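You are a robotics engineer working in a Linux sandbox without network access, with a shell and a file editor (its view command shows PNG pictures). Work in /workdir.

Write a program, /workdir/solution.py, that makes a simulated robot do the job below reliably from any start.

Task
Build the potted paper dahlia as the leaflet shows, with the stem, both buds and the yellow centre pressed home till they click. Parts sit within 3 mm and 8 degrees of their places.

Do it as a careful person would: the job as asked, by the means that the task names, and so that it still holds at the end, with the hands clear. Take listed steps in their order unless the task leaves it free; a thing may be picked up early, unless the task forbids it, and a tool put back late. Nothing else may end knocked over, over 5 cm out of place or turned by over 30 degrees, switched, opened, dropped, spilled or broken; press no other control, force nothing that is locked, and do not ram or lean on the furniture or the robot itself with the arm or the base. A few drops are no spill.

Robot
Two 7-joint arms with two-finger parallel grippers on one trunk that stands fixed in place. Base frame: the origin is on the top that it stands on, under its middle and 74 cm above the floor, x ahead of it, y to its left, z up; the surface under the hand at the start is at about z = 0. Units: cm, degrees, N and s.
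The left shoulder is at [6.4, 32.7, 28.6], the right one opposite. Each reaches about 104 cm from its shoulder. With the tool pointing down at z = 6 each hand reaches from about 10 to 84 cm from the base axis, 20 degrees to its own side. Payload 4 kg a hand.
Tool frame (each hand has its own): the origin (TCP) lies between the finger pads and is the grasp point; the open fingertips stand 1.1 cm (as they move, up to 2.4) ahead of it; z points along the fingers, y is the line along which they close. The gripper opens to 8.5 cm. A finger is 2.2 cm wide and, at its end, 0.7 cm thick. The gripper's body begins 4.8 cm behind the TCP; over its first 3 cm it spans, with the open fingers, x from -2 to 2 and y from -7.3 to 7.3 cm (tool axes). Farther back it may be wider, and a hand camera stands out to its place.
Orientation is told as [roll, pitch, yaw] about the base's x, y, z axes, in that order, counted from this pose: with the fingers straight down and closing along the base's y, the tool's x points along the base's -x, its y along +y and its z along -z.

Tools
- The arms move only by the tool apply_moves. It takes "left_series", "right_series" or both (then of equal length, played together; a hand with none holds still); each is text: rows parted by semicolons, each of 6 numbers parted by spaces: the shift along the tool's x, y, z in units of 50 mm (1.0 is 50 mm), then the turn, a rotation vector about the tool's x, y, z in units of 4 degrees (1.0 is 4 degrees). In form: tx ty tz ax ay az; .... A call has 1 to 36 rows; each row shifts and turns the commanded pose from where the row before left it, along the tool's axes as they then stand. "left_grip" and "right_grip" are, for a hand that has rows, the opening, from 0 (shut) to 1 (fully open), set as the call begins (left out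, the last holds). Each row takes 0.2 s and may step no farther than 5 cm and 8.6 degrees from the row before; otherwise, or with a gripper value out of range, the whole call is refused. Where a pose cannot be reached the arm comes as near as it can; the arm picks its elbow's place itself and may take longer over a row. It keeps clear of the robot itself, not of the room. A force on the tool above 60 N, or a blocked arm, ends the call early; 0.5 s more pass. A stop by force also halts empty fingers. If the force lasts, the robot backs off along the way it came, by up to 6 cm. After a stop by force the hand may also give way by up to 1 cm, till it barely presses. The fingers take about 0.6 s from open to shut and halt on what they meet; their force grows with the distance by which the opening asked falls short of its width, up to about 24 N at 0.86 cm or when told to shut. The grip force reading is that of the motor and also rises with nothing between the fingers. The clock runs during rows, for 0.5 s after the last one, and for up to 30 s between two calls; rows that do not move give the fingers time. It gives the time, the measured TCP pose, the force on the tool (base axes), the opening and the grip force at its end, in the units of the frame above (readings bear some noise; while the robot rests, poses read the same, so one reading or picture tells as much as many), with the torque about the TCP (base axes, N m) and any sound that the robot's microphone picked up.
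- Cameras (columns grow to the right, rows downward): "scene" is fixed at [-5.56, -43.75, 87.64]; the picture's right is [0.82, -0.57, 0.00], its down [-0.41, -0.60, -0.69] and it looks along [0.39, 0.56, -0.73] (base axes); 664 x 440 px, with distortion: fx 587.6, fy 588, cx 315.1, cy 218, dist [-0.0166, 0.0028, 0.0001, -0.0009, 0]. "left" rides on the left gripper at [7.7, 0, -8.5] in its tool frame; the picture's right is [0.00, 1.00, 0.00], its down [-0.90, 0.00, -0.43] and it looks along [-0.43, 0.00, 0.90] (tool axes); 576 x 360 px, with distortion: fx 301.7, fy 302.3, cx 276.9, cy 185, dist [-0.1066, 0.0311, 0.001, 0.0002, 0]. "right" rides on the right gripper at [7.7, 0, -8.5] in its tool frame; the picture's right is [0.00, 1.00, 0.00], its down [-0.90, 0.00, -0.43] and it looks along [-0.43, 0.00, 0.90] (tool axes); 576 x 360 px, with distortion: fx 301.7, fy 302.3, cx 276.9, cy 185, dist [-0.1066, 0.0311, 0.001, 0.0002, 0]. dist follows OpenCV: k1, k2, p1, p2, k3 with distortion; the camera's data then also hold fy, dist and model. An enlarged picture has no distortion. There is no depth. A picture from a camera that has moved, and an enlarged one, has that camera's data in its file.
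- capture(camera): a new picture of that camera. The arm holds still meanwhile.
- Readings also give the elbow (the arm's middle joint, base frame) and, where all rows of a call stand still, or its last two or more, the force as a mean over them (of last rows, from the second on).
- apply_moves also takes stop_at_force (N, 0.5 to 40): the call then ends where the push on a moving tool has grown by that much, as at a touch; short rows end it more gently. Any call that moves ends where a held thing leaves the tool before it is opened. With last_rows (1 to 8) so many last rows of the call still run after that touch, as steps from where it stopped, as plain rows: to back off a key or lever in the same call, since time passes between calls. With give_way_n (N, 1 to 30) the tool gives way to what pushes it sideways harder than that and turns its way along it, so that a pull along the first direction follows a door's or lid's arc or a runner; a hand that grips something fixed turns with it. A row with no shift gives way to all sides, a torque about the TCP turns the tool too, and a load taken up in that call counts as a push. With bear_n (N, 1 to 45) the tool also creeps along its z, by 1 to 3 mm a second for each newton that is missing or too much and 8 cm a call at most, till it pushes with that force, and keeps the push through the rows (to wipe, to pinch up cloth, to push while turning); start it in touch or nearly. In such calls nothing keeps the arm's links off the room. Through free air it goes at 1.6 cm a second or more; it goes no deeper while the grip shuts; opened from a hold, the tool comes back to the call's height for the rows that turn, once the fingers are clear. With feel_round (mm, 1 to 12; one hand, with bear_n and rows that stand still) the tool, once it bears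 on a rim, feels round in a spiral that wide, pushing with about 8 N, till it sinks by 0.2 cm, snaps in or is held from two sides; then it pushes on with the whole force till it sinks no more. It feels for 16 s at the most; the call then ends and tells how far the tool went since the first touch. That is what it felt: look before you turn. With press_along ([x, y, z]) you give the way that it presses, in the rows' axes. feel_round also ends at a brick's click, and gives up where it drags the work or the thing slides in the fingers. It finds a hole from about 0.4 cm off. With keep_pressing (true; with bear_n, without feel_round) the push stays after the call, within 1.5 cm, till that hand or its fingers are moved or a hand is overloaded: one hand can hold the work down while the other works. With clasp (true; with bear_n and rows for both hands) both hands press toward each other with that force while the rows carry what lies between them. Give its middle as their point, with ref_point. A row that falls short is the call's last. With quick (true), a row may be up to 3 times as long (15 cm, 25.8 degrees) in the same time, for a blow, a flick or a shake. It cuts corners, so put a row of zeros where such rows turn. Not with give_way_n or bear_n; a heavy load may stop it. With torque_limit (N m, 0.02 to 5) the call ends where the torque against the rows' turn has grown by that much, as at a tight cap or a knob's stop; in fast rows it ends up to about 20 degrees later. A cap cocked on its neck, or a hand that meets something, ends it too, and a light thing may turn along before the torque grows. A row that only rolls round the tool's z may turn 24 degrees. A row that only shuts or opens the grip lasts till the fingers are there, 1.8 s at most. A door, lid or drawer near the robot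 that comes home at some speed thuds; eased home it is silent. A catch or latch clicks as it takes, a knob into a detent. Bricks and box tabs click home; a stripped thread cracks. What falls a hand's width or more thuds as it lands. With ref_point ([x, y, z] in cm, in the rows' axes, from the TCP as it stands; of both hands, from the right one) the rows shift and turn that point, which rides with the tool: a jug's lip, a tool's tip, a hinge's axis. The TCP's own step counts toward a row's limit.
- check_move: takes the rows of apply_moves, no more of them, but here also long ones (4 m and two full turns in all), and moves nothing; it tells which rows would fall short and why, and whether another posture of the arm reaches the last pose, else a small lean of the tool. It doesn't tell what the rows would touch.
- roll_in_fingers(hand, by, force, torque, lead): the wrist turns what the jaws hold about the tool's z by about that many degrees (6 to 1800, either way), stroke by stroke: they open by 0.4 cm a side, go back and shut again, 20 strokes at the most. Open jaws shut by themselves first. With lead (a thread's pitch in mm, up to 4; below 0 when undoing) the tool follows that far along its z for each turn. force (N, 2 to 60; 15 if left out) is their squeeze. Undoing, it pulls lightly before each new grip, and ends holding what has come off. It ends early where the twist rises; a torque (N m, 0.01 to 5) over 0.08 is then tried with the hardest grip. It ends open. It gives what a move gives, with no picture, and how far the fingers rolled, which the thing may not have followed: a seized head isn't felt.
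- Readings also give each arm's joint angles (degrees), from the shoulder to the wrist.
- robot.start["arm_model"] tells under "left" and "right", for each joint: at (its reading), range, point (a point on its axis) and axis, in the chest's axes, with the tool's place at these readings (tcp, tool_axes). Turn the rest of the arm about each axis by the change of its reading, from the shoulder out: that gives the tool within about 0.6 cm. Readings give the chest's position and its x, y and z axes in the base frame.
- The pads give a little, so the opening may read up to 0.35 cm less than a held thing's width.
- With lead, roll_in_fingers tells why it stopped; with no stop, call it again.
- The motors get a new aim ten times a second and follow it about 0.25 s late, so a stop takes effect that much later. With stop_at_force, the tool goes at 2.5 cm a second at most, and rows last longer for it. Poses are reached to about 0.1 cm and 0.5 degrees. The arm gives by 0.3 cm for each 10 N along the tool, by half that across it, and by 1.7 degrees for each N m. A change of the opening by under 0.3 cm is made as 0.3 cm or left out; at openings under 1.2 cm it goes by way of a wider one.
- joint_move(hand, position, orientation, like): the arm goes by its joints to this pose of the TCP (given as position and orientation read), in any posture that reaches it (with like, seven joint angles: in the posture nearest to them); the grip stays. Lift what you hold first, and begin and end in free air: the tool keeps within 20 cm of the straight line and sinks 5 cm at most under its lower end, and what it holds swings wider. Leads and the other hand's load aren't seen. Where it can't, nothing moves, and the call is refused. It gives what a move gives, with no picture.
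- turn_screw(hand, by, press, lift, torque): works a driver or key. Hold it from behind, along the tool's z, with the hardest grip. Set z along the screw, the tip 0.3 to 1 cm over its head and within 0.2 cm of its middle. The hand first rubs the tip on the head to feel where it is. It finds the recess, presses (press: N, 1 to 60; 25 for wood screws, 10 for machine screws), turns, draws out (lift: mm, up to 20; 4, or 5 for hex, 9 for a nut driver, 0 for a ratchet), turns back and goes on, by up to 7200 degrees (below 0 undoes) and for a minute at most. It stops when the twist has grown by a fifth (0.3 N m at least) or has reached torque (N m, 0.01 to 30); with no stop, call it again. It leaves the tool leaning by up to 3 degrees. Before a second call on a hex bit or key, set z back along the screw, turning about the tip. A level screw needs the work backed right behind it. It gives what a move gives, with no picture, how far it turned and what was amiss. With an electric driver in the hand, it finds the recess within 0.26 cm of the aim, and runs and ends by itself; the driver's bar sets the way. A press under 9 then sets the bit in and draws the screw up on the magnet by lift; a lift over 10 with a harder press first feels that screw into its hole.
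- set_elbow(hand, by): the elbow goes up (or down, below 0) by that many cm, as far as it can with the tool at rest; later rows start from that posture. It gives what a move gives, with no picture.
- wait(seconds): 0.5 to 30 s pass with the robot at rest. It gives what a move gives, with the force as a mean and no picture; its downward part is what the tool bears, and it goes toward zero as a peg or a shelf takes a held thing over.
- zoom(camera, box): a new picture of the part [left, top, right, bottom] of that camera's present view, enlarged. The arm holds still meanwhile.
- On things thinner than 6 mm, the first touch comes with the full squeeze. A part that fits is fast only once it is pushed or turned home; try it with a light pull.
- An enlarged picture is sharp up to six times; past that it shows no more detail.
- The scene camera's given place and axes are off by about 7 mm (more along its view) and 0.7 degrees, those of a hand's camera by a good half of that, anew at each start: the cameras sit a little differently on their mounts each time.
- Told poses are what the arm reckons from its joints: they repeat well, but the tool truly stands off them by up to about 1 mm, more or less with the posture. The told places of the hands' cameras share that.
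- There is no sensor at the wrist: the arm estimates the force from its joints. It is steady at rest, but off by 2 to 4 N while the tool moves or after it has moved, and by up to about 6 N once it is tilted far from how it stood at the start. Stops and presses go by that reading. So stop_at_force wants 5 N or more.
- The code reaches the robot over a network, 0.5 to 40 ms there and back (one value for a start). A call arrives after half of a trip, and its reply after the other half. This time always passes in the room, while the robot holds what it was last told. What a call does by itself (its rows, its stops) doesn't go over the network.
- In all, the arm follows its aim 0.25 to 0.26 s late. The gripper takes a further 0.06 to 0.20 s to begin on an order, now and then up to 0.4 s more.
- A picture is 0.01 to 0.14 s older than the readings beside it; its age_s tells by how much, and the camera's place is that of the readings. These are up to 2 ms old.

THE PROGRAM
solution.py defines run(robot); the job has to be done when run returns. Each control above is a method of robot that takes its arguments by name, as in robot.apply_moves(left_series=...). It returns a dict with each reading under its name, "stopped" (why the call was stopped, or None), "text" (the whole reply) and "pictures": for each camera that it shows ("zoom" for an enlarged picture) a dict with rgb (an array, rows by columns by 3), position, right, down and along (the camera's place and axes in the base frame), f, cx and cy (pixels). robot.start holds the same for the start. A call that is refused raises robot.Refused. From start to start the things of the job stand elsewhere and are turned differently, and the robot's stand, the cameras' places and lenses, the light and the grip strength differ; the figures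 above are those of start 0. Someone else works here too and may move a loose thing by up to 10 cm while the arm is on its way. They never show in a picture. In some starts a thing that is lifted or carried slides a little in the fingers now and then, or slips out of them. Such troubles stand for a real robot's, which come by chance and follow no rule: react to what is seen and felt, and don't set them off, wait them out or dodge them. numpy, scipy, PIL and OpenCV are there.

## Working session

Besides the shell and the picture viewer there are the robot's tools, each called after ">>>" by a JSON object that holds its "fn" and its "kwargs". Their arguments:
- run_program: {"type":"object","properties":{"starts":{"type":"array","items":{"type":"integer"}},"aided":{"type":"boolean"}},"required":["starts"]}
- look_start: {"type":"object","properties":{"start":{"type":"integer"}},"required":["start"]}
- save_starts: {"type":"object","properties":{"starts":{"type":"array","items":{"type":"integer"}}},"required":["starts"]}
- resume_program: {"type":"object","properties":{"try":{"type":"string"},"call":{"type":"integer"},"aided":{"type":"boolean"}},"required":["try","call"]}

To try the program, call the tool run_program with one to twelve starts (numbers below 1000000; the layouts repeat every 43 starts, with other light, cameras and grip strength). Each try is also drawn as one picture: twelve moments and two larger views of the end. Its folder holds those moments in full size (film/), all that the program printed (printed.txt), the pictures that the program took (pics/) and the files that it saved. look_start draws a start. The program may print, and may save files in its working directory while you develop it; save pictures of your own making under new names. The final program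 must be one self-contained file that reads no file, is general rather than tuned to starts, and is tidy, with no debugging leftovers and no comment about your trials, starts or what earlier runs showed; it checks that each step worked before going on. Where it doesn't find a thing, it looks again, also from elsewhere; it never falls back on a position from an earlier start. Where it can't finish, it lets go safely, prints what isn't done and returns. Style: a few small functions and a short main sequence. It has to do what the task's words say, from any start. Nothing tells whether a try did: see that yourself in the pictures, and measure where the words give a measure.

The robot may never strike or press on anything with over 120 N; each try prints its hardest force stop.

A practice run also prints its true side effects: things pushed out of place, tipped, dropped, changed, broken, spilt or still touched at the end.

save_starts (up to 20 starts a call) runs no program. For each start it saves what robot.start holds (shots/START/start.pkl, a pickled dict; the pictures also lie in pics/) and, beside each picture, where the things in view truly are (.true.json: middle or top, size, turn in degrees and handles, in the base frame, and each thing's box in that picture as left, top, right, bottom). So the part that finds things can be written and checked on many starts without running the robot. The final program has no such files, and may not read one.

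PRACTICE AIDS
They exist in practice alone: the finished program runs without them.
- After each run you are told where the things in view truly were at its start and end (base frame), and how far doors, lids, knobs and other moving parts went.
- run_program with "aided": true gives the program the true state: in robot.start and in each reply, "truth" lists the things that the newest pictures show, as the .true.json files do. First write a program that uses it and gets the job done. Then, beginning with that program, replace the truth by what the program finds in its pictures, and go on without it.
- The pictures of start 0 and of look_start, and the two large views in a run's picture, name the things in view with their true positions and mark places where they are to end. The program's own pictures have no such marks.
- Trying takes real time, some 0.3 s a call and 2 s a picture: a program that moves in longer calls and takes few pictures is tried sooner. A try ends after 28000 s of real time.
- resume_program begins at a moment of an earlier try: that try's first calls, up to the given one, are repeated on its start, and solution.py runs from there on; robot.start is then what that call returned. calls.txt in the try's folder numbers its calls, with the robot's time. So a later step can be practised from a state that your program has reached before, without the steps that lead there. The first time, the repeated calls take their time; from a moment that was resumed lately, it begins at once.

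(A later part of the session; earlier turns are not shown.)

```bash
cd /workdir && cat src/c_hand.py src/f_bench.py
```

```text
# ---------------------------------------------------------------- a hand and its camera

TOOL_DOWN = np.diag([-1.0, 1.0, -1.0])
FULL_GAP = 8.5
STILL = np.zeros((1, 6))
CAMERA = np.array([7.7, 0, -8.5]), turn(Y, -25.5) @ turn(UP, 90)  # its place and axes on the tool, as built
PICTURE, LENS_MIDDLE, LENS_FOCUS = np.array([576, 360]), np.array([277, 185]), 302


class Hand:
    """One arm. It keeps the pose that it was last told, since rows count from there."""

    def __init__(self, robot, side):
        self.robot, self.side, self.name = robot, side, "left" if side > 0 else "right"
        self.reply, self.parked = robot.start, False
        self.aim = self.pose()
        self.mount, self.wood = CAMERA, None
        self.load, self.clicked = None, False

    def read(self, what):
        return np.array(self.reply[f"{self.name}_{what}"])

    def pose(self):
        told = Rotation.from_euler("xyz", self.read("orientation"), degrees=True)
        return self.read("position"), told.as_matrix() @ TOOL_DOWN

    def note(self, reply):
        """Takes in the reply to a move; false if the move was stopped."""
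        self.reply, self.parked = reply, False
        self.clicked |= "snap" in reply.get("heard", "")
        if reply["stopped"]:
            self.aim = self.pose()
            if "left the tool" in reply["stopped"] and self.load:
                kind, self.load = self.load.kind, None
                raise Trouble(f"the {kind.name} slipped out of the fingers")
        return not reply["stopped"]

    def play(self, rows, gap=None, **how):
        if gap is not None:
            how[f"{self.name}_grip"] = gap / FULL_GAP
        how[f"{self.name}_series"] = "; ".join(" ".join(f"{v:.5f}" for v in row) for row in rows)
        return self.note(self.robot.apply_moves(**how))

    def follow(self, path, axes, step, **how):
        """Goes straight through the places of a path while turning to `axes`; false if it was stopped."""
        position, turned = self.aim
        rows = []
        for place in np.atleast_2d(path):
            spin = Rotation.from_matrix(turned.T @ axes).as_rotvec(degrees=True)
            count = int(max(np.linalg.norm(place - position) / step, np.linalg.norm(spin) / 6)) + 1
            for i in range(count):
                now = turned @ Rotation.from_rotvec(spin * i / count, degrees=True).as_matrix()
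                rows.append(np.r_[now.T @ (place - position) / 5, spin / 4] / count)
            position, turned = place, axes
        self.aim = position, axes
        return all(self.play(rows[i:i + 36], **how) for i in range(0, len(rows), 36))

    def move(self, path, axes=None, step=3.5, **how):
        """Follows a path through free air."""
        done = self.follow(path, self.aim[1] if axes is None else axes, step, **how)
        position, axes = self.pose()
        if not done or np.linalg.norm(position - self.aim[0]) > 0.6 or min(np.diag(axes.T @ self.aim[1])) < 0.999:
            self.aim = position, axes
            raise Trouble(f"the {self.name} arm did not get where it was to go")

    def touch(self, goal, step=0.15):
        """Goes slowly to a place unless it meets something first; gives how far short of it it stands."""
        self.follow(goal, self.aim[1], step, stop_at_force=6)
        return np.linalg.norm(self.read("position") - goal)

    def press(self, force, rows=10, **how):
        """Bears straight down and then eases off."""
        down = (self.aim[1].T @ -UP).tolist()
        self.play(STILL.repeat(rows, 0), bear_n=force, press_along=down, **how)
        self.play(STILL.repeat(6, 0), bear_n=1, press_along=down)
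        self.aim = self.pose()

    def grip(self, gap):
        self.play(STILL, gap)
        return self.read("finger_gap")

    def squeeze(self, width):
        """Shuts the fingers on a thing of at most this width, no harder than paper bears; gives the gap."""
        for asked in width - np.array([0.4, 0.72, 1.04]):
            self.grip(asked)
            self.reply = self.robot.wait(seconds=0.5)
            if self.read("finger_force") > 6:
                break
        return self.read("finger_gap")

    def rise(self):
        """Goes up to cruising height, or nearly."""
        position, axes = self.aim
        if position[2] < CRUISE - 11:
            self.follow(ways_down(self.side, position[None], axes[None], UP, CRUISE)[0, 3::-1], axes, 3.5)
        elif position[2] < CRUISE - 1:
            self.follow(np.r_[position[:2], CRUISE], axes, 3.5)
        if np.linalg.norm(self.read("position") - self.aim[0]) > 0.6:
            self.aim = self.pose()
        if self.aim[0][2] < CRUISE - 8:
            raise Trouble(f"the {self.name} arm can't rise")

    def travel(self, position, axes, joints=None, direct=False):
        """Goes by the joints to a pose at cruising height; by way of one in easy reach if it has to."""
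        if joints is None:
            postures = arm_postures(self.side, position, axes, SWIVELS)[0]
            margin = np.minimum(postures - JOINT_LOW, JOINT_HIGH - postures).min(-1)
            joints = postures[(np.minimum(margin, 20) - np.abs(SWIVELS) / 10).argmax()]
        told = Rotation.from_matrix(axes @ TOOL_DOWN).as_euler("xyz", degrees=True)
        try:
            reply = self.robot.joint_move(hand=self.name, position=position.tolist(), orientation=told.tolist(),
                                          like=joints.tolist())
        except self.robot.Refused as refusal:
            if direct:
                raise Trouble(f"the {self.name} arm found no way: {refusal}")
            self.travel(np.array([40, 25 * self.side, 45.0]), turn(UP, 90 * self.side) @ TOOL_DOWN, direct=True)
            return self.travel(position, axes, joints, direct=True)
        self.aim = position, axes
        if not self.note(reply):
            raise Trouble(f"the {self.name} arm was stopped on its way")

    def approach(self, visit, gap=None):
        """Goes to 10 cm from the end of a visit."""
        self.rise()
        self.travel(visit.path[0], visit.axes, visit.joints)
        self.move(visit.path[1:4], gap=gap)

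    def park(self):
        if not self.parked:
            self.rise()
            self.travel(PARK * (1, self.side, 1), turn(UP, 90 * self.side) @ TOOL_DOWN)
            self.parked = True

    def zoom(self, box):
        return self.robot.zoom(camera=self.name, box=[int(v) for v in box])["pictures"]["zoom"]

    def look(self, points=None, margin=0):
        """A view of all that the camera sees, or an enlarged one of some points and a margin round them."""
        position, axes = self.pose()
        eye, frame = position + axes @ self.mount[0], axes @ self.mount[1]
        middle = half = PICTURE / 2
        if points is not None:
            ahead = (np.atleast_2d(points) - eye) @ frame
            slopes = ahead[:, :2] / ahead[:, 2:]
            pixels = LENS_MIDDLE + LENS_FOCUS * slopes / (1 + 0.1 * (slopes ** 2).sum(1, keepdims=True))
            reach = np.ptp(pixels, axis=0) / 2 + LENS_FOCUS * margin / ahead[:, 2].mean()
            half = half * np.clip((reach / half).max(), 1 / 6, 1)
            middle = np.clip((pixels.min(0) + pixels.max(0)) / 2, half, PICTURE - half)
        return View(self.zoom(np.r_[middle - half, middle + half]), eye, frame, self.wood)

    def calibrate(self):
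        """Above the table, with open fingers: learns how the camera sits on the hand and how it shows the wood."""
        self.mount = fit_camera(View(self.zoom((80, 130, 480, 360)), *CAMERA, None))
        view = self.look()
        pixels = view.pixels(TABLE[(abs(TABLE[:, 0] - 32) < 20) & (abs(TABLE[:, 1]) < 55)])
        self.wood = np.median(view.sample(view.tints, pixels[view.shows(pixels)]), 0)


# ---------------------------------------------------------------- keeping track of the table

# Places to look from: the hand's side, x, y towards that side, and the way its camera faces. The first four see it all.
LOOKOUTS = [(side, x, y, yaw) for group in ([(34, 8, 90), (34, 40, 90)], [(34, 36, -90), (40, 16, 180), (22, 20, 0)],
                                            [(42, 50, 180), (22, 50, 0), (48, 12, 90), (20, 22, 90)])
            for side in (1, -1) for x, y, yaw in group]
GOOD_MATCH = 0.28
SPINS = {CENTRE: range(0, 360, 40), STEM: (0, 180)}  # their colours don't tell which way these lie


@dataclass(eq=False)
class Part:
    kind: Kind
    pose: Pose


def outline(kind, pose):
    """Two points between which a part's fitted edges lie."""
    return pose.at([1.3, 1.3] if kind in RINGS else [0, min(kind.length, 11)])


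def measure(hand, kind, guess, slack, spins=(0,)):
    """The pose of a part that rests within about `slack` of a guess, from an enlarged picture; and how well it fits."""
    ends = outline(kind, guess)
    view, middle = hand.look(ends, 1.4 + 2 * slack), ends.mean(0)
    free = freedoms([slack * X, slack * Y, 0.04 * UP], [30 * slack * UP] if guess.lies() else [])
    guesses = [Pose(middle + spin @ (guess.foot - middle), spin @ guess.axis) for spin in turn(UP, spins)]
    return max((fit_round(view, SHAPES[kind], pose, middle, free) for pose in guesses), key=lambda found: found[1])


class Bench:
    """The two hands, and what is known of the things on the table."""

    def __init__(self, robot):
        self.hands = {side: Hand(robot, side) for side in (1, -1)}
        self.done = 0               # so many parts are built in
        self.loose = []             # the other parts, as far as they have been seen
        self.pot = self.row = None  # the pot's middle, and the direction of its row of sockets
        self.sockets = {1, -1}      # the side sockets that are free
        self.leaflet, self.block = [], []
        self.tried = Counter()      # how often each hand has tried each grasp for the part in turn

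    def seats(self, kind):
        return [Pose(self.pot + SOCKET_PITCH * n * self.row + kind.seat * UP, UP)
                for n in (self.sockets if kind is BUD else [0])]

    def posts(self, done, without=None):
        """The obstacles as they stand once so many parts are built in."""
        posts = self.leaflet + self.block
        for part in self.loose:
            if part is not without and part.kind in ORDER[done:]:
                posts += part_posts(part.kind, part.pose)
        if self.pot is not None:
            posts += part_posts(POT, Pose(self.pot, UP))
            for kind in set(ORDER[:done]):
                places = [n for n in (1, -1) if done > 2 or n not in self.sockets] if kind is BUD else [0]
                for n in places:
                    posts += part_posts(kind, Pose(self.pot + SOCKET_PITCH * n * self.row + kind.seat * UP, UP))
        return posts

    def posts_at_seat(self, kind, done, without=None):
        """The same, less the flower for the parts that go on top of it."""
        return [post for post in self.posts(done, without) if kind in (STEM, BUD) or post[3] < 5]

    def lacks(self, kind):
        if kind is POT:
            return self.pot is None
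        known = self.loose + [hand.load for hand in self.hands.values() if hand.load]
        return sum(part.kind is kind for part in known) < ORDER[self.done:].count(kind)

    def use(self, side):
        """A hand at cruising height, with the other one out of its way."""
        self.hands[-side].park()
        self.hands[side].rise()
        return self.hands[side]

    def scan(self, hand):
        """Looks, from where a hand is, for all that is missing."""
        view = hand.look()
        for kind in MARKS:
            for guess in sightings(view, kind) if self.lacks(kind) else ():
                room = clearance(guess.at(np.array([1.0])), 0, ROBOT_POSTS + self.posts(self.done))[0]
                if self.lacks(kind) and (room > 0.3 or kind is STEM):
                    self.examine(hand, view, kind, guess)
        return view

    def examine(self, hand, view, kind, guess):
        """Takes note of a thing if a closer look bears out that it is of this kind."""
        if kind is POT:
            middle, row, match = fit_pot(hand.look(guess.at(POT.length), 7), guess.foot, 0.4, np.arange(0, 180, 20))
            if match > GOOD_MATCH:
                self.pot, self.row = middle, row
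            return
        pose, match = measure(hand, kind, guess, 0.5, SPINS.get(kind, [0]) if guess.lies() else [0])
        if match > GOOD_MATCH:
            self.loose.append(Part(kind, pose))
            if kind is STEM and not pose.lies():
                self.block = block_posts(pose.foot, fit_block(view, pose.foot))

    def look_from(self, side, x, y, yaw):
        hand = self.use(side)
        hand.travel(np.array([x, y * side, 42.0]), turn(UP, yaw * side) @ TOOL_DOWN)
        if hand.read("finger_gap") < FULL_GAP - 0.2:
            hand.grip(FULL_GAP)
        if hand.wood is None:
            hand.calibrate()
        return self.scan(hand)

    def survey(self):
        """Takes stock of the whole table."""
        for hand in sorted(self.hands.values(), key=lambda hand: -hand.side * hand.aim[0][1]):
            hand.park()
        self.loose = []
        views = [self.look_from(*lookout) for lookout in LOOKOUTS[:4]]
        self.leaflet = find_leaflet(views) or self.leaflet

    def find(self, kind):
        """Looks from one place after another till no thing of this kind is missing."""
        for side, *lookout in LOOKOUTS:
            if self.lacks(kind) and not self.hands[side].load:
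                self.look_from(side, *lookout)
        if self.lacks(kind):
            raise Trouble(f"the {kind.name} is nowhere to be seen")
```

```bash
cd /workdir && cat src/g_steps.py; cat dbg.py; cat ed.py
```

```text
# ---------------------------------------------------------------- taking, moving and building in

# A held part: the grasp, its pose in the tool when it was taken and when it was last seen, and where it lay.
Load = namedtuple("Load", "kind grasp taken held origin")


def tool_pose(axes, held, goal):
    """The pose of the tool, turned the least from `axes`, at which a part held so is at a goal."""
    axes = swing(axes @ held.axis, goal.axis) @ axes
    return goal.foot - axes @ held.foot, axes


def check_grip(hand):
    """Measures how the part lies in the fingers: it may have shifted as they shut, and slid down since."""
    kind, grip, (position, axes) = hand.load.kind, hand.load.grasp.grip, hand.pose()
    taken, seen = (Pose(position + axes @ held.foot, axes @ held.axis) for held in (hand.load.taken, hand.load.held))
    view, pivot = hand.look(outline(kind, taken), 1.8), taken.at(grip.hold)
    aside = np.cross(unit(taken.at(grip.hold / 2) - view.eye), axes[:, 1])
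    free = freedoms([0.05 * axes[:, 1], (0.05 if kind is STEM else 0.15) * aside, 0.25 * UP],
                    axes.T * [[2 if grip.frail else 0.8], [1.5 if kind is STEM else 4], [0.8]])
    slides = np.arange(0, 4, 0.5) if kind is STEM else [0, 0]
    guesses = [seen] + [Pose(taken.foot - slide * UP, taken.axis) for slide in slides]
    pose, match = max((fit_round(view, SHAPES[kind], guess, pivot, free) for guess in guesses), key=lambda f: f[1])
    if match < 0.15:
        raise Trouble(f"the {kind.name} does not lie in the fingers as it should")
    hand.load = hand.load._replace(held=Pose((pose.foot - position) @ axes, pose.axis @ axes))


def take(bench, part, grasp):
    """Takes a part from the table and lifts it to cruising height; gives the hand."""
    kind, (_, grip, held, visit) = part.kind, grasp
    bench.tried[visit.side, held.axis.tobytes()] += 1
    bench.loose.remove(part)
    hand = bench.use(visit.side)
    hand.approach(visit, grip.opening)
    pose, match = measure(hand, kind, part.pose, 0.3)
    if match < GOOD_MATCH:
        raise Trouble(f"the {kind.name} is no longer where it was")
    position, axes = tool_pose(visit.axes, held, pose)
    way = unit(visit.path[4] - visit.path[5])
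    hand.move(position + 4 * way, axes)
    if hand.touch(position + 0.8 * way, step=0.5) > 0.3 or hand.touch(position - 0.12 * way * (kind in RINGS)) > 0.5:
        raise Trouble(f"something is in the way of the fingers at the {kind.name}")
    if hand.reply["stopped"]:
        hand.move(hand.aim[0] + 0.05 * way)
    gap = hand.squeeze(grip.width) if grip.frail else hand.grip(0)
    if abs(gap - grip.width + 0.1) > 0.45:
        raise Trouble(f"the fingers missed the {kind.name}")
    held = Pose((pose.foot - hand.pose()[0]) @ axes, held.axis)
    hand.load = Load(kind, grasp, held, held, pose)
    hand.move(position + 4 * way, step=1.5)
    hand.move(visit.path[3::-1])
    return hand


def carry(hand, goals, posts):
    """Brings the held part to 10 cm from the goal that is easiest to reach; gives that goal and the visit."""
    load = hand.load
    visits = [plan_visit(hand.side, load.kind, load.grasp.grip, load.held, goal, posts) for goal in goals]
    goal, visit = min(zip(goals, visits), key=lambda plan: plan[1].cost)
    if not np.isfinite(visit.cost):
        raise Trouble(f"the {load.kind.name} can't be brought to its place as it is held")
    hand.approach(visit)
    return goal, visit


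def let_go(hand):
    grip, hand.load = hand.load.grasp.grip, None
    hand.grip(grip.opening)


def put_down(bench, hand, spot, visit):
    """From 10 cm above a spot, sets the held part down on the table."""
    position, axes = tool_pose(hand.aim[1], hand.load.held, spot)
    way = unit(visit.path[4] - visit.path[5])
    hand.move(position + 4 * way, axes)
    if hand.touch(position + 0.8 * way, step=0.5) < 0.3:
        hand.touch(position - 0.1 * way)
    let_go(hand)
    hand.move(hand.aim[0] + 4 * way, step=1.5)
    hand.move(visit.path[3::-1], gap=FULL_GAP)
    bench.scan(hand)


def fresh_grasps(bench, part, grips, done):
    """The ways to take a part once so many others are in; those that have been tried in vain cost more."""
    grasps = plan_grasps(part.kind, grips, part.pose, bench.posts(done, part))
    return [g._replace(cost=g.cost + 4 * bench.tried[g.visit.side, g.held.axis.tobytes()]) for g in grasps]


def plan_part(bench, part, done):
    """The best grasp for building in a part once so many others are in."""
    kind, grasps = part.kind, fresh_grasps(bench, part, part.kind.grips, done)
    return plan_transfer(kind, grasps, bench.seats(kind), bench.posts_at_seat(kind, done, part))


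def free_spots(bench, part):
    """Poses on open table from which a part could be built in, the roomiest first."""
    kind, done = part.kind, max(ORDER.index(part.kind), bench.done)
    posts = [(x, y, radius, 0, 30) for x, y, radius, _, _ in bench.posts(done, part) + bench.posts(bench.done, part)]
    places = np.stack(np.meshgrid(np.arange(22, 50, 3.0), np.arange(-39, 40, 3.0), 0), -1).reshape(-1, 3)
    room = np.minimum(clearance(places + UP, max(kind.radius, kind.length / 2), posts + ROBOT_POSTS), 7)
    room -= np.linalg.norm(places - (35, bench.pot[1] / 2, 0), axis=1) / 15
    middle = part.pose.at(kind.length / 2) * (1, 1, 0)
    for place in places[np.argsort(-room)[:12:2]]:
        for spin in turn(UP, [0, 60, -60, 120, -120, 180] if part.pose.lies() else [0]):
            spot = Pose(place + spin @ (part.pose.foot - middle), spin @ part.pose.axis)
            if plan_part(bench, Part(kind, spot), done).cost < 15:
                yield spot


def make_room(bench):
    """Moves each part that could not be built in from where it lies, when its turn comes, onto open table."""
    for part in list(bench.loose):
        kind, posts = part.kind, bench.posts(bench.done, part)
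        if kind is STEM and not part.pose.lies():
            continue
        if plan_part(bench, part, max(ORDER.index(kind), bench.done)).cost > 25:
            grasps = fresh_grasps(bench, part, kind.spare_grips or kind.grips, bench.done)
            for spot in free_spots(bench, part) if grasps else ():
                grasp = plan_transfer(kind, grasps, [spot], posts)
                if np.isfinite(grasp.cost):
                    hand = take(bench, part, grasp)
                    put_down(bench, hand, *carry(hand, [spot], posts))
                    break


def sight_seat(hand, seat, mouth):
    """Measures where the socket or the dowel's tip is, from just above it; gives the seat below it."""
    kind = hand.load.kind
    tip, (hover, axes) = np.r_[seat.foot[:2], mouth], hand.aim
    if kind in RINGS:
        views = []
        for side in (1, -1):
            hand.move(tip - axes @ (6.5, 10.5 * side, 8.5))
            views.append(hand.look([tip, seat.foot], 1.8))
        hand.move(hover)
    else:
        views = [hand.look(tip, 2)]
    shape, free = SOCKETS.get(kind) or dowel(kind.seat), freedoms([0.35 * X, 0.35 * Y])
    poses, matches = zip(*(fit_round(view, shape, Pose(tip * (1, 1, 0), UP), tip, free) for view in views))
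    return Pose(np.mean([pose.foot for pose in poses], 0) + kind.seat * UP, UP), min(matches)


def enter(bench, hand, seat):
    """Gets the held part into its socket, or onto the dowel, and as far down as it goes freely; the stem goes home."""
    kind = hand.load.kind
    mouth = POT.length if kind in (STEM, BUD) else DOWEL_TOP
    depth = mouth - kind.seat
    hand.clicked = False
    for _ in range(3):
        position, axes = tool_pose(hand.aim[1], hand.load.held, seat)
        hand.move(hand.aim[0], axes)
        clear = hand.touch(position + (depth + 3) * UP, step=0.5) < 0.5
        expected, (seat, match) = seat, sight_seat(hand, seat, mouth) if clear else (seat, 0)
        if match < 0.15:
            bench.pot = None
            raise Trouble("the pot is no longer where it was")
        bench.pot = bench.pot + seat.foot - expected.foot
        check_grip(hand)
        position, axes = tool_pose(hand.aim[1], hand.load.held, seat)
        hand.move(position + (depth + 0.6) * UP, axes, step=1.5)
        hand.touch(position + (depth - 1 if kind in (BUD, CENTRE) else 0) * UP)
        if hand.read("position")[2] > position[2] + depth - 0.5:
            hand.press(8, rows=3, feel_round=5)
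        if hand.read("position")[2] < position[2] + depth - 0.5:
            if kind is STEM:
                hand.press(30)
            if hand.clicked or kind is not STEM:
                return seat
        hand.move(hand.aim[0] + 2 * UP, step=1.5)
    raise Trouble(f"the {kind.name} does not go in")


def press_home(hand, kind, seat):
    """Presses on a part that stands in its place, with the side of the shut fingers, till it clicks."""
    axes = hand.aim[1]
    position = seat.at(kind.length) - axes @ (-1.1 * np.sign(axes[2, 0]), 0, 1.5)
    hand.move(position + 2.5 * UP, step=1.5)
    hand.grip(0)
    hand.touch(position - 0.6 * UP)
    for force in (18, 24, 30) if hand.reply["stopped"] else ():
        hand.press(force)
        if hand.clicked:
            return
    raise Trouble(f"the {kind.name} does not click home")


def build_in(bench, kind):
    """Fetches the next part and sets it in its place."""
    for wanted in (POT, kind):
        bench.find(wanted)
    make_room(bench)
    bench.find(kind)
    plans = [(part, plan_part(bench, part, bench.done)) for part in bench.loose if part.kind is kind]
    part, grasp = min(plans, key=lambda plan: plan[1].cost)
    if not np.isfinite(grasp.cost):
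        raise Trouble(f"no hand can bring the {kind.name} to its place")
    hand = take(bench, part, grasp)
    check_grip(hand)
    seat, visit = carry(hand, bench.seats(kind), bench.posts_at_seat(kind, bench.done))
    socket = round((seat.foot - bench.pot) @ bench.row / SOCKET_PITCH)
    seat = enter(bench, hand, seat)
    let_go(hand)
    if kind in (BUD, CENTRE):
        press_home(hand, kind, seat)
    bench.done += 1
    bench.sockets.discard(socket)
    bench.tried.clear()
    hand.move(hand.aim[0] + (2 if kind in (BUD, CENTRE) else 8) * UP, step=1.5)
    hand.move(visit.path[3::-1])


def clear_hands(bench):
    """Puts back what a hand still holds, and lifts both hands clear."""
    for hand in bench.hands.values():
        if hand.load:
            hand.approach(hand.load.grasp.visit)
            put_down(bench, hand, hand.load.origin, hand.load.grasp.visit)
        elif hand.aim[0][2] < CRUISE - 11:
            hand.grip(np.clip(hand.read("finger_gap") + 0.7, 2.4, FULL_GAP))
        hand.rise()


def run(robot):
    bench = Bench(robot)
    for _ in range(6):
        try:
            clear_hands(bench)
            if bench.done < len(ORDER):
                bench.survey()
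            while bench.done < len(ORDER):
                build_in(bench, ORDER[bench.done])
            break
        except Trouble as trouble:
            print(trouble)
    try:
        clear_hands(bench)
        for hand in bench.hands.values():
            hand.park()
    except Trouble as trouble:
        print(trouble)
    if bench.done < len(ORDER):
        print("not built in:", ", ".join(kind.name for kind in ORDER[bench.done:]))


# ================= development logging =================
import pickle as _pk, functools as _ft, time as _tm, traceback as _tb
_S=dict(n=0,truth={},ctx=[],t=0,calls=0,views=[])
_NAMES={'dahlia stem':STEM,'dahlia bud':BUD,'leaf ring':LEAF,'large petal ring':LARGE,'medium petal ring':MEDIUM,'small petal ring':SMALL,'dahlia centre':CENTRE,'plaster-filled pot':POT}
def _log(*a):
    with open('log.txt','a') as f: print(f"[{_S['calls']:3d} {_S['t']:4.0f}]",*a,file=f)
def angle(a,b): return np.degrees(np.arccos(np.clip(a@b,-1,1)))
def _r(v,n=2): return '('+' '.join(f'{x:.{n}f}' for x in np.atleast_1d(v))+')'
class _Spy:
    def __init__(s,r): s._r=r; s.start=r.start; s.Refused=r.Refused
    def __getattr__(s,name):
        def f(**k):
            try: d=getattr(s._r,name)(**k)
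            except s._r.Refused as e: _S['calls']+=1; _log('REFUSED',name,str(e)[:150]); raise
            _S['calls']+=1; _S['t']=d.get('time_s',_S['t'])
            if 'pictures' in d and d['pictures']: _S['truth']=d.get('truth') or []
            h='left' if any(x.startswith('left') for x in k) or k.get('hand')=='left' else 'right'
            if name not in('zoom','wait') and (d['stopped'] or d.get('heard') or 'bear_n' in k and k['bear_n']>1 ):
                _log('   ',h,{a:b for a,b in k.items() if a in('bear_n','feel_round','stop_at_force')},_r(d[h+'_position']),'F',_r(d[h+'_wrist_force'],0),'gap',d[h+'_finger_gap'],'heard',d.get('heard'),'|',str(d['stopped']).replace('the force on the tool changed by as much as was asked','FORCE').split(';')[0][:90],*[f'{a}={b}' for a,b in d.items() if 'felt' in a or 'feel' in a])
            return d
        return f
_look=Hand.look
def _look2(self,points=None,margin=0):
    v=_look(self,points,margin); _S['n']+=1; v.n=_S['n']; v.truth=_S['truth']; v.tool=self.pose()
    _pk.dump(dict(rgb=v.rgb.astype(np.uint8),f=v.focus,cx=v.middle[0],cy=v.middle[1],eye=v.eye,axes=v.axes,wood=v.wood,truth=v.truth,pose=v.tool,hand=self.name,ctx=list(_S['ctx']),load=self.load and (self.load.kind.name,*self.load.held)),open(f'v{v.n:03d}.pkl','wb'))
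    return v
Hand.look=_look2
def _true(name,near):
    T=[t for t in _S['truth'] if _NAMES.get(t['name']) is name]
    return min(T,key=lambda t:np.linalg.norm(t['centre']-near)) if T else None
_fr=fit_round
def fit_round(view,shape,pose,pivot,free):
    p,q=_fr(view,shape,pose,pivot,free)
    with open('fits.pkl','ab') as f: _pk.dump(dict(views=[view.n],shape=tuple(shape),guess=tuple(pose),pivot=pivot,free=free,pose=tuple(p),match=q,ctx=list(_S['ctx'])),f)
    if _S.get('fit',(0,))[0]!=view.n or q>_S['fit'][2]: _S['fit']=(view.n,p,q)
    return p,q
_fc=fit_camera
def fit_camera(v):
    r=_fc(v); _S['n']+=1
    _pk.dump(dict(rgb=v.rgb.astype(np.uint8),f=v.focus,cx=v.middle[0],cy=v.middle[1],eye=v.eye,axes=v.axes,wood=None,ctx=['cal'],mount=r),open(f"v{_S['n']:03d}.pkl",'wb')); return r
_sq=Hand.squeeze
def _sq2(s,w):
    g=_sq(s,w); _log('   squeezed gap',g,'force',s.read('finger_force')); return g
Hand.squeeze=_sq2
def _cmp(kind,p):
    c=p.at(kind.length/2); t=_true(kind,c)
    return f"mid {_r(c)} tilt {angle(p.axis,UP):.0f} az {np.degrees(np.arctan2(-p.axis[1],-p.axis[0])):.0f}"+(f" ERR {_r(c-t['centre'])} tilt {t['tilt']} yaw {t['yaw']}" if t else '')
def _wrap(name,after=None,before=None):
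    f=globals()[name]
    def g(*a,**k):
        _S['ctx'].append(name)
        try:
            if before: before(*a,**k)
            r=f(*a,**k)
            if after: after(r,*a,**k)
            return r
        except Trouble as e:
            if not getattr(e,'seen',0): _log('TROUBLE',name,e); e.seen=1
            if name=='build_in': _pk.dump(dict(done=a[0].done,loose=[(p.kind.name,*p.pose) for p in a[0].loose],pot=a[0].pot,row=a[0].row,sockets=a[0].sockets,leaflet=a[0].leaflet,block=a[0].block),open(f"bench{_S['calls']}.pkl",'wb'))
            raise
        finally: _S['ctx'].pop()
    globals()[name]=g
_wrap('measure',lambda r,h,k,g,s,*a:_log(f"measure v{_S['n']}",h.name,k.name,s,f'q {r[1]:.2f}',_cmp(k,r[0])))
def _cg(r,h):
    k,held=h.load.kind,h.load.held; P,A=h.pose(); c=P+A@held.at(k.length/2); t=_true(k,c)
    _log(f"grip v{_S['n']}",k.name,f"q {_S['fit'][2]:.2f}",'F',h.read('finger_force'),'gap',h.read('finger_gap'),'at',_r(held.at(h.load.grasp.grip.hold)),'lean',_r([np.degrees(np.arctan2(-held.axis[0],-held.axis[2])),np.degrees(np.arcsin(held.axis[1]))],1),f"tilt {angle(A@held.axis,UP):.0f}",*(['TRUE',_r((t['centre']-P)@A),'tilt',t['tilt'],'err',_r((c-t['centre'])@A)] if t else []))
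_wrap('check_grip',_cg)
def _ss(r,h,seat,mouth):
    t=_true(POT,seat.foot) if h.load.kind is STEM else _true(STEM,seat.foot) if h.load.kind is not BUD else None
    _log(f"seat v{_S['n']}",f'q {r[1]:.2f}',_r(r[0].foot),'moved',_r(r[0].foot-seat.foot),'ERR '+_r((r[0].foot-t['centre'])[:2])+f" tilt {t['tilt']}" if t else '')
_wrap('sight_seat',_ss)
_wrap('take',before=lambda b,p,g:_log('TAKE',p.kind.name,g.visit.side,f'cost {g.cost:.1f} width {g.grip.width} lean {np.degrees(np.arctan2(-g.held.axis[0],-g.held.axis[2])):.0f}',_r(g.visit.path[-1],1)))
_wrap('carry',lambda r,*a,**k:_log(f'carried cost {r[1].cost:.1f}',_r(r[1].path[-1],1)))
_wrap('enter',lambda r,*a:_log('entered',_r(a[1].read('position')+a[1].pose()[1]@a[1].load.held.foot-r.foot)))
_wrap('fit_pot',lambda r,*a:_log(f"pot v{_S['n']}",_r(r[0]),_r(r[1]),f'q {r[2]:.2f}'))
_wrap('put_down',before=lambda b,h,s,v:_log('PUT DOWN',h.load.kind.name,_r(s.foot,1)))
for _n in ('build_in','clear_hands','make_room'): _wrap(_n)
_run=run
def run(robot):
    t0=_tm.time()
    try: _run(_Spy(robot))
    except Exception: _log(_tb.format_exc()); raise
    finally: _log('END real',round(_tm.time()-t0),'cpu',round(_tm.process_time()),'pictures',_S['n'])
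def sub(f,a,b,n=1):
    f='src/'+f if not f.startswith(('dbg','t_')) else f
    s=open(f).read(); assert s.count(a)>=1,(f,a); open(f,'w').write(s.replace(a,b) if n==0 else s.replace(a,b,n))
def between(f,a,b,new):
    f='src/'+f if not f.startswith(('dbg','t_')) else f
    s=open(f).read(); i=s.index(a); j=s.index(b,i) if b else len(s); open(f,'w').write(s[:i]+new+s[j:])
```

```bash
cd /workdir && cat src/d_edges.py src/e_find.py
```

```text
# ---------------------------------------------------------------- fitting shapes to the edges in pictures

RANDOM = np.random.default_rng(0)
OPPONENT = np.array([[0.33, 0.34, 0.33], [1.2, -1.2, 0], [0.4, 0.4, -0.8]], np.float32)  # brightness, red, yellow
TINTS = np.array([[1, -1, 0], [0, 1, -1], [0.33, 0.34, 0.33]], np.float32)  # red, yellow, brightness
Colour = namedtuple("Colour", "red yellow spread darkest", defaults=[-9])  # in logarithms, counted from the wood's


class View:
    """An enlarged picture, so one without distortion, with its camera's place and the tint of the wood in it."""

    def __init__(self, picture, eye, axes, wood):
        self.eye, self.axes, self.wood = eye, axes, wood
        self.focus, self.middle = picture["f"], np.array([picture["cx"], picture["cy"]])
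        self.rgb = picture["rgb"].astype(np.float32)
        self.colours = np.log(self.rgb + 20) @ OPPONENT.T
        self.tints = np.log(cv2.GaussianBlur(self.rgb, None, 0.7) + 8) @ TINTS.T
        self.slopes = {}

    def mask(self, colour):
        red, yellow, light = np.moveaxis(self.tints - self.wood, -1, 0)
        like = (np.hypot(red - colour.red, yellow - colour.yellow) < colour.spread) & (light > colour.darkest)
        return like.astype(np.float32)

    def pixels(self, points):
        ahead = (points - self.eye) @ self.axes
        return self.middle + self.focus * ahead[..., :2] / np.maximum(ahead[..., 2:], 0.1)

    def shows(self, pixels):
        """Whether pixels lie in the picture and clear of the open fingers."""
        across, down = np.moveaxis(pixels - self.middle, -1, 0) / self.focus
        return ((pixels > 1) & (pixels + 2 < self.rgb.shape[1::-1])).all(-1) & ((down < 0.16) | (abs(across) < 0.36))

    def sample(self, image, pixels):
        flat = np.resize(pixels.astype(np.float32), (pixels.size // 2048 + 1, 1024, 2))
        values = cv2.remap(image, flat, None, cv2.INTER_LINEAR).reshape((-1,) + image.shape[2:])
        return values[:pixels.size // 2].reshape(pixels.shape[:-1] + image.shape[2:])

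    def edginess(self, points, tangents, blur):
        """From 0 to 1: how clear an edge runs through each point along its tangent."""
        if blur not in self.slopes:
            smooth = cv2.GaussianBlur(self.colours, None, blur) * (2.5 * blur / 8)
            du, dv = cv2.Sobel(smooth, -1, 1, 0), cv2.Sobel(smooth, -1, 0, 1)
            peak = cv2.dilate(np.sqrt((du * du + dv * dv).sum(2)), np.ones((5, 5)))
            self.slopes[blur] = np.dstack([(du * du).sum(2), (du * dv).sum(2), (dv * dv).sum(2), peak])
        pixels = self.pixels(points)
        u, v = np.moveaxis(unit(self.pixels(points + 0.01 * tangents) - pixels + 1e-9), -1, 0)
        uu, uv, vv, peak = np.moveaxis(self.sample(self.slopes[blur], pixels), -1, 0)
        across = np.maximum(uu * v * v - 2 * uv * u * v + vv * u * u, 0)
        step = np.maximum(np.sqrt(across) - 0.7 * np.sqrt(np.maximum(uu + vv - across, 0)), 0)
        return step / (peak + 0.2)


def freedoms(shifts=(), turns=()):
    """The shifts and turns (vectors, each of a likely size) by which a shape may be off, as rows of six."""
    return np.array([np.r_[v, 0, 0, 0] for v in shifts] + [np.r_[0, 0, 0, v] for v in turns])


def fit(view, edges, pivot, free, rounds=18, count=400):
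    """Moves a shape till it lies on the edges in a view; `edges(eye)` gives its visible points and their tangents.

    Draws trial motions round the best so far, ever closer. Returns the turn about the pivot, the shift and how well
    the edges match, from 0 to 1.
    """
    mean, spread = np.zeros(len(free)), np.eye(len(free))
    for i in range(rounds):
        trials = np.r_[[mean], RANDOM.multivariate_normal(mean, spread, count * (1 + 3 * (i == 0)))]
        motions = trials @ free
        shifts, turns = motions[:, None, :3], Rotation.from_rotvec(motions[:, 3:], degrees=True).as_matrix()
        points, tangents = edges(pivot + (view.eye - pivot - shifts[0, 0]) @ turns[0])
        points, tangents = pivot + shifts + (points - pivot) @ turns.swapaxes(1, 2), tangents @ turns.swapaxes(1, 2)
        scatter = np.median(view.pixels(points[:40]).std(0).max(-1)) if points.size else 1
        blur = min((1.2, 2, 3, 4.5), key=lambda b: abs(b - scatter / 3))
        match = view.edginess(points, tangents, blur).sum(1) / max(points.shape[1], 30)
        best = trials[np.argsort(0.004 * (trials ** 2).sum(1) - match)[:count // 16]]
        spread = 0.75 * np.atleast_2d(np.cov(best.T)) + 0.25 * spread
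        mean = best.mean(0)
    return turns[0], shifts[0, 0], match[0]


def straight_edges(lines, count=12):
    """Points and tangents along lines given by their ends."""
    starts, ends = np.moveaxis(np.array(lines, float), 1, 0)
    points = np.linspace(starts, ends, count)
    return points.reshape(-1, 3), np.broadcast_to(unit(ends - starts), points.shape).reshape(-1, 3)


# A round shape: its profile as (height, radius), the stretches of height whose flanks are smooth, and its sharp rims.
Shape = namedtuple("Shape", "profile flanks rims")


def hub(top):
    return Shape([(0, 0.9), (top - 0.11, 0.9)], [], [(0.25, 0.9), (top, 0.85), (top, 0.425), (top - 0.1, 0.325)])


def dowel(seat):
    """What stands out of the stack of hubs, with the heights counted from the table."""
    return Shape([(0, 0.85), (seat - 0.01, 0.85), (seat, 0.3), (DOWEL_TOP - 0.2, 0.3), (DOWEL_TOP, 0.15)],
                 [(seat, DOWEL_TOP)], [(seat, 0.85), (DOWEL_TOP - 0.2, 0.3), (DOWEL_TOP, 0.15)])


def socket(bore):
    return Shape([(0, 0), (1, 0)], [], [(POT.length, bore + 0.32), (POT.length - 0.1, bore)])


SOCKETS = {STEM: socket(0.41), BUD: socket(0.315)}
SHAPES = {
    STEM: Shape([(0, 0.2), (0.25, 0.39), (2.09, 0.39), (2.1, 0.68), (2.5, 0.68), (2.9, 0.48), (8.2, 0.48), (8.9, 0.9),
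                 (9.09, 0.9), (9.1, 0.3), (15.8, 0.3)], [(0, 2), (2.9, 8.2)],
                [(0, 0.2), (0.25, 0.39), (2.1, 0.68), (9.09, 0.9), (9.1, 0.3)]),
    BUD: Shape([(0, 0.12), (0.25, 0.3), (1.79, 0.3), (1.8, 0.55), (2, 0.55), (2.4, 0.35), (3.45, 0.35), (4.15, 0.7),
                (4.6, 0.95), (5.6, 1.2), (6.3, 0.5)], [(0, 1.8), (1.8, 4.15)],
               [(0, 0.12), (0.25, 0.3), (1.8, 0.55), (4.15, 0.7)]),
    CENTRE: Shape([(0, 0.9), (1.4, 0.9), (2.2, 1.1), (2.55, 0.7), (2.8, 0.1)], [(0, 1.4), (1.4, 2.8)],
                  [(0, 0.9), (2.2, 1.1)]),
    LEAF: hub(1.3), LARGE: hub(1.4), MEDIUM: hub(1.4), SMALL: hub(1.4)}


def round_edges(shape, pose, eye):
    """Points and tangents of the edges that a round shape shows to an eye."""
    heights, radii = np.array(shape.profile).T
    away = pose.foot - eye
    depth = away @ pose.axis
    back = unit(away - depth * pose.axis)
    frame = np.array([back, np.cross(pose.axis, back), pose.axis])
    points, tangents = [np.zeros((0, 3))], [np.zeros((0, 3))]
    for low, high in shape.flanks:
        s = np.linspace(low + 0.03, high - 0.03, int(4 + 9 * (high - low) ** 0.6))
        r = np.interp(s, heights, radii)
        slope = (np.interp(s + 0.02, heights, radii) - r) / 0.02
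        cos = (slope * (depth + s) - r) / (away @ back)
        for sin in np.sqrt(np.maximum(1 - cos ** 2, 0)) * [[1], [-1]]:
            points.append(np.c_[r * cos, r * sin, s][abs(cos) < 1])
            tangents.append(np.c_[slope * cos, slope * sin, 1 + 0 * s][abs(cos) < 1])
    for s, r in shape.rims:
        a = np.linspace(0, 2 * np.pi, int(20 + 30 * r ** 0.5), endpoint=False)
        points.append(np.c_[r * np.cos(a), r * np.sin(a), s + 0 * a])
        tangents.append(np.c_[-np.sin(a), np.cos(a), 0 * a])
    points, tangents = np.concatenate(points), np.concatenate(tangents)
    sight = points + np.geomspace(0.12, 14, 30)[:, None, None] * unit(-frame @ away - points)
    hidden = np.hypot(sight[..., 0], sight[..., 1]) < np.interp(sight[..., 2], heights, radii, 0, 0) - 0.015
    return pose.foot + points[~hidden.any(0)] @ frame, tangents[~hidden.any(0)] @ frame


def fit_round(view, shape, pose, pivot, free):
    """The pose of a round shape that matches the view best, and how well."""
    turned, shift, match = fit(view, lambda eye: round_edges(shape, pose, eye), pivot, free)
    return Pose(pivot + shift + turned @ (pose.foot - pivot), turned @ pose.axis), match


def level_circles(middles, radius, count=24):
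    spokes = turn(UP, np.linspace(0, 360, count, endpoint=False)) @ X
    return np.concatenate([m + radius * spokes for m in middles]), np.tile(np.cross(UP, spokes), (len(middles), 1))


def fit_level(view, parts, pivot, slack, yaws):
    """Fits level edges, given round a pivot, starting from each of the yaws; gives the pivot, the turn and the match."""
    fits = []
    for first in turn(UP, yaws):
        points, tangents = (np.concatenate(part) @ first.T for part in zip(*parts))
        free = freedoms([slack * X, slack * Y], [min(30 * slack, 12) * UP])
        turned, shift, match = fit(view, lambda eye: (pivot + points, tangents), pivot, free)
        fits.append((pivot + shift, turned @ first, match))
    return max(fits, key=lambda found: found[2])


def fit_pot(view, middle, slack, yaws):
    """The pot's middle on the table, the direction of its row of sockets, and how well they match the view."""
    sides = np.outer([-1, 1], SOCKET_PITCH * X)
    parts = level_circles(sides, 0.32), level_circles(sides, 0.63), level_circles([0 * X], 0.73), level_circles([0 * X], 5.15, 40)
    top, turned, match = fit_level(view, parts, middle + POT.length * UP, slack, yaws)
    return top * (1, 1, 0), turned @ X, match


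def fit_block(view, middle):
    """The direction of the drilled block, from the outline of its top and its spare holes."""
    corners = np.array([(9.2, 2.2, 0), (-9.2, 2.2, 0), (-9.2, -2.2, 0), (9.2, -2.2, 0)])
    parts = straight_edges(np.stack([corners, np.roll(corners, 1, 0)], 1)), level_circles([7 * X, -7 * X], 0.36, 12)
    return fit_level(view, parts, middle * (1, 1, 0) + 2.8 * UP, 0.3, np.arange(0, 180, 20))[1] @ X


def fit_camera(view):
    """The true place and axes of a hand's camera, from its view of the open finger pads; all in the tool's axes."""
    pad = np.array([[(-1.1, 0.03, -0.6), (-1.1, 0.03, -3.5)], [(1.1, 0.175, -0.6), (1.1, 0.175, -3.5)],
                    [(1.1, 0.69, -0.6), (1.1, 0.69, -3.5)], [(1.1, 0.2, -3.75), (1.1, 0.65, -3.75)],
                    [(-0.5, 0, -0.02), (0.5, 0, -0.02)], [(1, 0.15, -0.14), (1, 0.65, -0.14)],
                    [(-0.9, 0, -3.75), (0.9, 0, -3.75)]]) + (0, 4.26, 1.1)
    edges = straight_edges(np.r_[pad, pad * (1, -1, 1)])
    turned, shift, _ = fit(view, lambda eye: edges, np.zeros(3), freedoms(0.3 * np.eye(3), 0.4 * np.eye(3)), 24)
    return turned.T @ (view.eye - shift), turned.T @ view.axes


# ---------------------------------------------------------------- finding things by their colours

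WOOD, PAPER, CLAY = Colour(0, 0, 0.24), Colour(-0.19, -0.32, 0.15, -0.3), Colour(0.22, -0.04, 0.14)
RED, ORANGE, PINK = Colour(1.15, -0.6, 0.5), Colour(0.6, 0.55, 0.4), Colour(0.32, -0.39, 0.24)
YELLOW, GREEN = Colour(0.03, 1.2, 0.55), Colour(-0.58, 0.35, 0.45)
LEAFY, MOSS = Colour(-0.7, 0.58, 0.22), Colour(-0.34, 0.13, 0.14)

# A mark is a colour, the stretch of a part's axis and the level radii round that where it shows, and its least share.
MARKS = {
    POT: [(MOSS, (7.4, 7.4), (2, 4.9), 1), (CLAY, (7.5, 7.5), (5.4, 5.4), 0.8), (WOOD, (3, 3), (8, 9), 0.5)],
    LEAF: [(LEAFY, (0.7, 0.7), (1.5, 5), 1), (MOSS, (1.3, 1.3), (0.5, 0.7), 0.3), (WOOD, (0, 0), (8.5, 9), 0.5)],
    LARGE: [(RED, (1.2, 1.2), (1.5, 6), 1), (GREEN, (1.4, 1.4), (0.4, 0.7), 0.6), (WOOD, (1, 1), (8, 9), 0.5)],
    MEDIUM: [(ORANGE, (1.4, 1.4), (1.5, 4.5), 1), (GREEN, (1.4, 1.4), (0.4, 0.7), 0.6), (WOOD, (1, 1), (6, 7), 0.5)],
    SMALL: [(PINK, (1.5, 2.4), (1.4, 2.2), 1), (WOOD, (1.6, 1.6), (3.2, 3.6), 0.7)],
    BUD: [(ORANGE, (5.3, 5.3), (0.2, 0.8), 1), (WOOD, (0, 4), (2, 2.5), 0.6), (GREEN, (2.2, 4), (0, 0.1), 1)],
    CENTRE: [(YELLOW, (1.4, 1.4), (0.3, 0.9), 1), (WOOD, (1.4, 1.4), (2.1, 2.5), 0.7)],
    STEM: [(GREEN, (2.4, 9), (0, 0.2), 1), (WOOD, (12.5, 15.5), (0, 0), 0.8), (WOOD, (-3, 0), (0, 0), 0.4),
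           (WOOD, (2, 9), (1.7, 1.7), 0.8), (WOOD, (4, 7), (3, 4), 0.8)]}
# How parts rest on the table, if not upright on it: the height of the foot and the tilt of the axis.
RESTS = {STEM: [(0.7, 0), (0.6, 88)], BUD: [(0.2, 79)], CENTRE: [(0.9, 84), (0, 0)]}
TABLE = np.stack(np.meshgrid(np.arange(-24, 76, 0.4), np.arange(-72, 72, 0.4), 0), -1).reshape(-1, 3)
SPIRAL = turn(UP, 137.5 * np.arange(24)) @ X


def placements(views, marks, places, yaws):
    """The scores, places and yaws at which the colours in the views agree with marks (colour, points, least share)."""
    places, yaws = np.repeat(places, len(yaws), 0), np.tile(yaws, len(places))
    scores = np.ones(len(places))
    for colour, points, least in marks:
        points = places[:, None] + points @ turn(UP, yaws).swapaxes(1, 2)
        hits = seen = 0
        for view in views:
            pixels = view.pixels(points)
            shown = view.shows(pixels)
            hits, seen = hits + (view.sample(view.mask(colour), pixels) * shown).mean(1), seen + shown.mean(1)
        share = hits / np.maximum(seen, 0.6)
        scores = scores * np.minimum(share / least, 1 + share / 20)
        scores, places, yaws = (values[scores > 0.4] for values in (scores, places, yaws))
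    return scores, places, yaws


def sightings(view, kind):
    """The rough pose of each thing in a view that has the colours of this kind of part, the likeliest first."""
    found = []
    for height, tilt in RESTS.get(kind, [(0, 0)]):
        axis = turn(Y, tilt) @ UP
        key = np.mean(MARKS[kind][0][1]) * axis
        marks = [(colour, np.outer(np.linspace(*along, 24), axis) + np.linspace(*radii, 24)[:, None] * SPIRAL - key, least)
                 for colour, along, radii, least in MARKS[kind]]
        core = marks[0][1][::8] * (0 if kind is STEM and tilt else 1)
        places = placements([view], [(marks[0][0], core, 1)], TABLE + (height + key[2]) * UP, [0])[1]
        places = placements([view], marks[:2], places, [0])[1] if kind is BUD else places
        scores, places, yaws = placements([view], marks, places, np.arange(0, 360, 10 if tilt else 360))
        while scores.any():
            best = scores.argmax()
            near = np.linalg.norm(places - places[best], axis=1) < 2.5
            middle, turned = places[near & (scores > 0.9 * scores[best])].mean(0), turn(UP, yaws[best])
            found.append((scores[best], Pose(middle - turned @ key, turned @ axis)))
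            scores[near] = 0
    return [pose for score, pose in sorted(found, key=lambda sighting: -sighting[0])]


def find_leaflet(views):
    """The leaflet as posts, if it stands ahead of the robot; it is known by where its white sheet meets the wood."""
    edge, face = np.outer(np.linspace(-20.5, 20.5, 24), Y), np.array([0.45, 0, 0.89])
    ends = np.outer(np.tile([-1, 1], 6), Y)
    rim = placements(views, [(PAPER, 0 * SPIRAL[:1], 1), (WOOD, 1.5 * SPIRAL[:12], 0.6)], TABLE[TABLE[:, 0] > 20], [0])[1]
    marks = [(WOOD, edge - 0.8 * X, 0.9), (PAPER, edge + 0.7 * face, 0.9), (PAPER, edge + 9 * face, 0.5),
             (WOOD, 22.5 * ends + 1.5 * X, 0.8), (PAPER, 20.2 * ends + np.outer(np.linspace(1, 6, 12), face), 0.8)]
    scores, places, yaws = placements(views, marks, rim, np.arange(-50, 51, 2))
    best = scores >= 0.97 * scores.max(initial=0)
    return leaflet_posts(places[best].mean(0), turn(UP, yaws[best].mean()) @ X) if scores.any() else []
```

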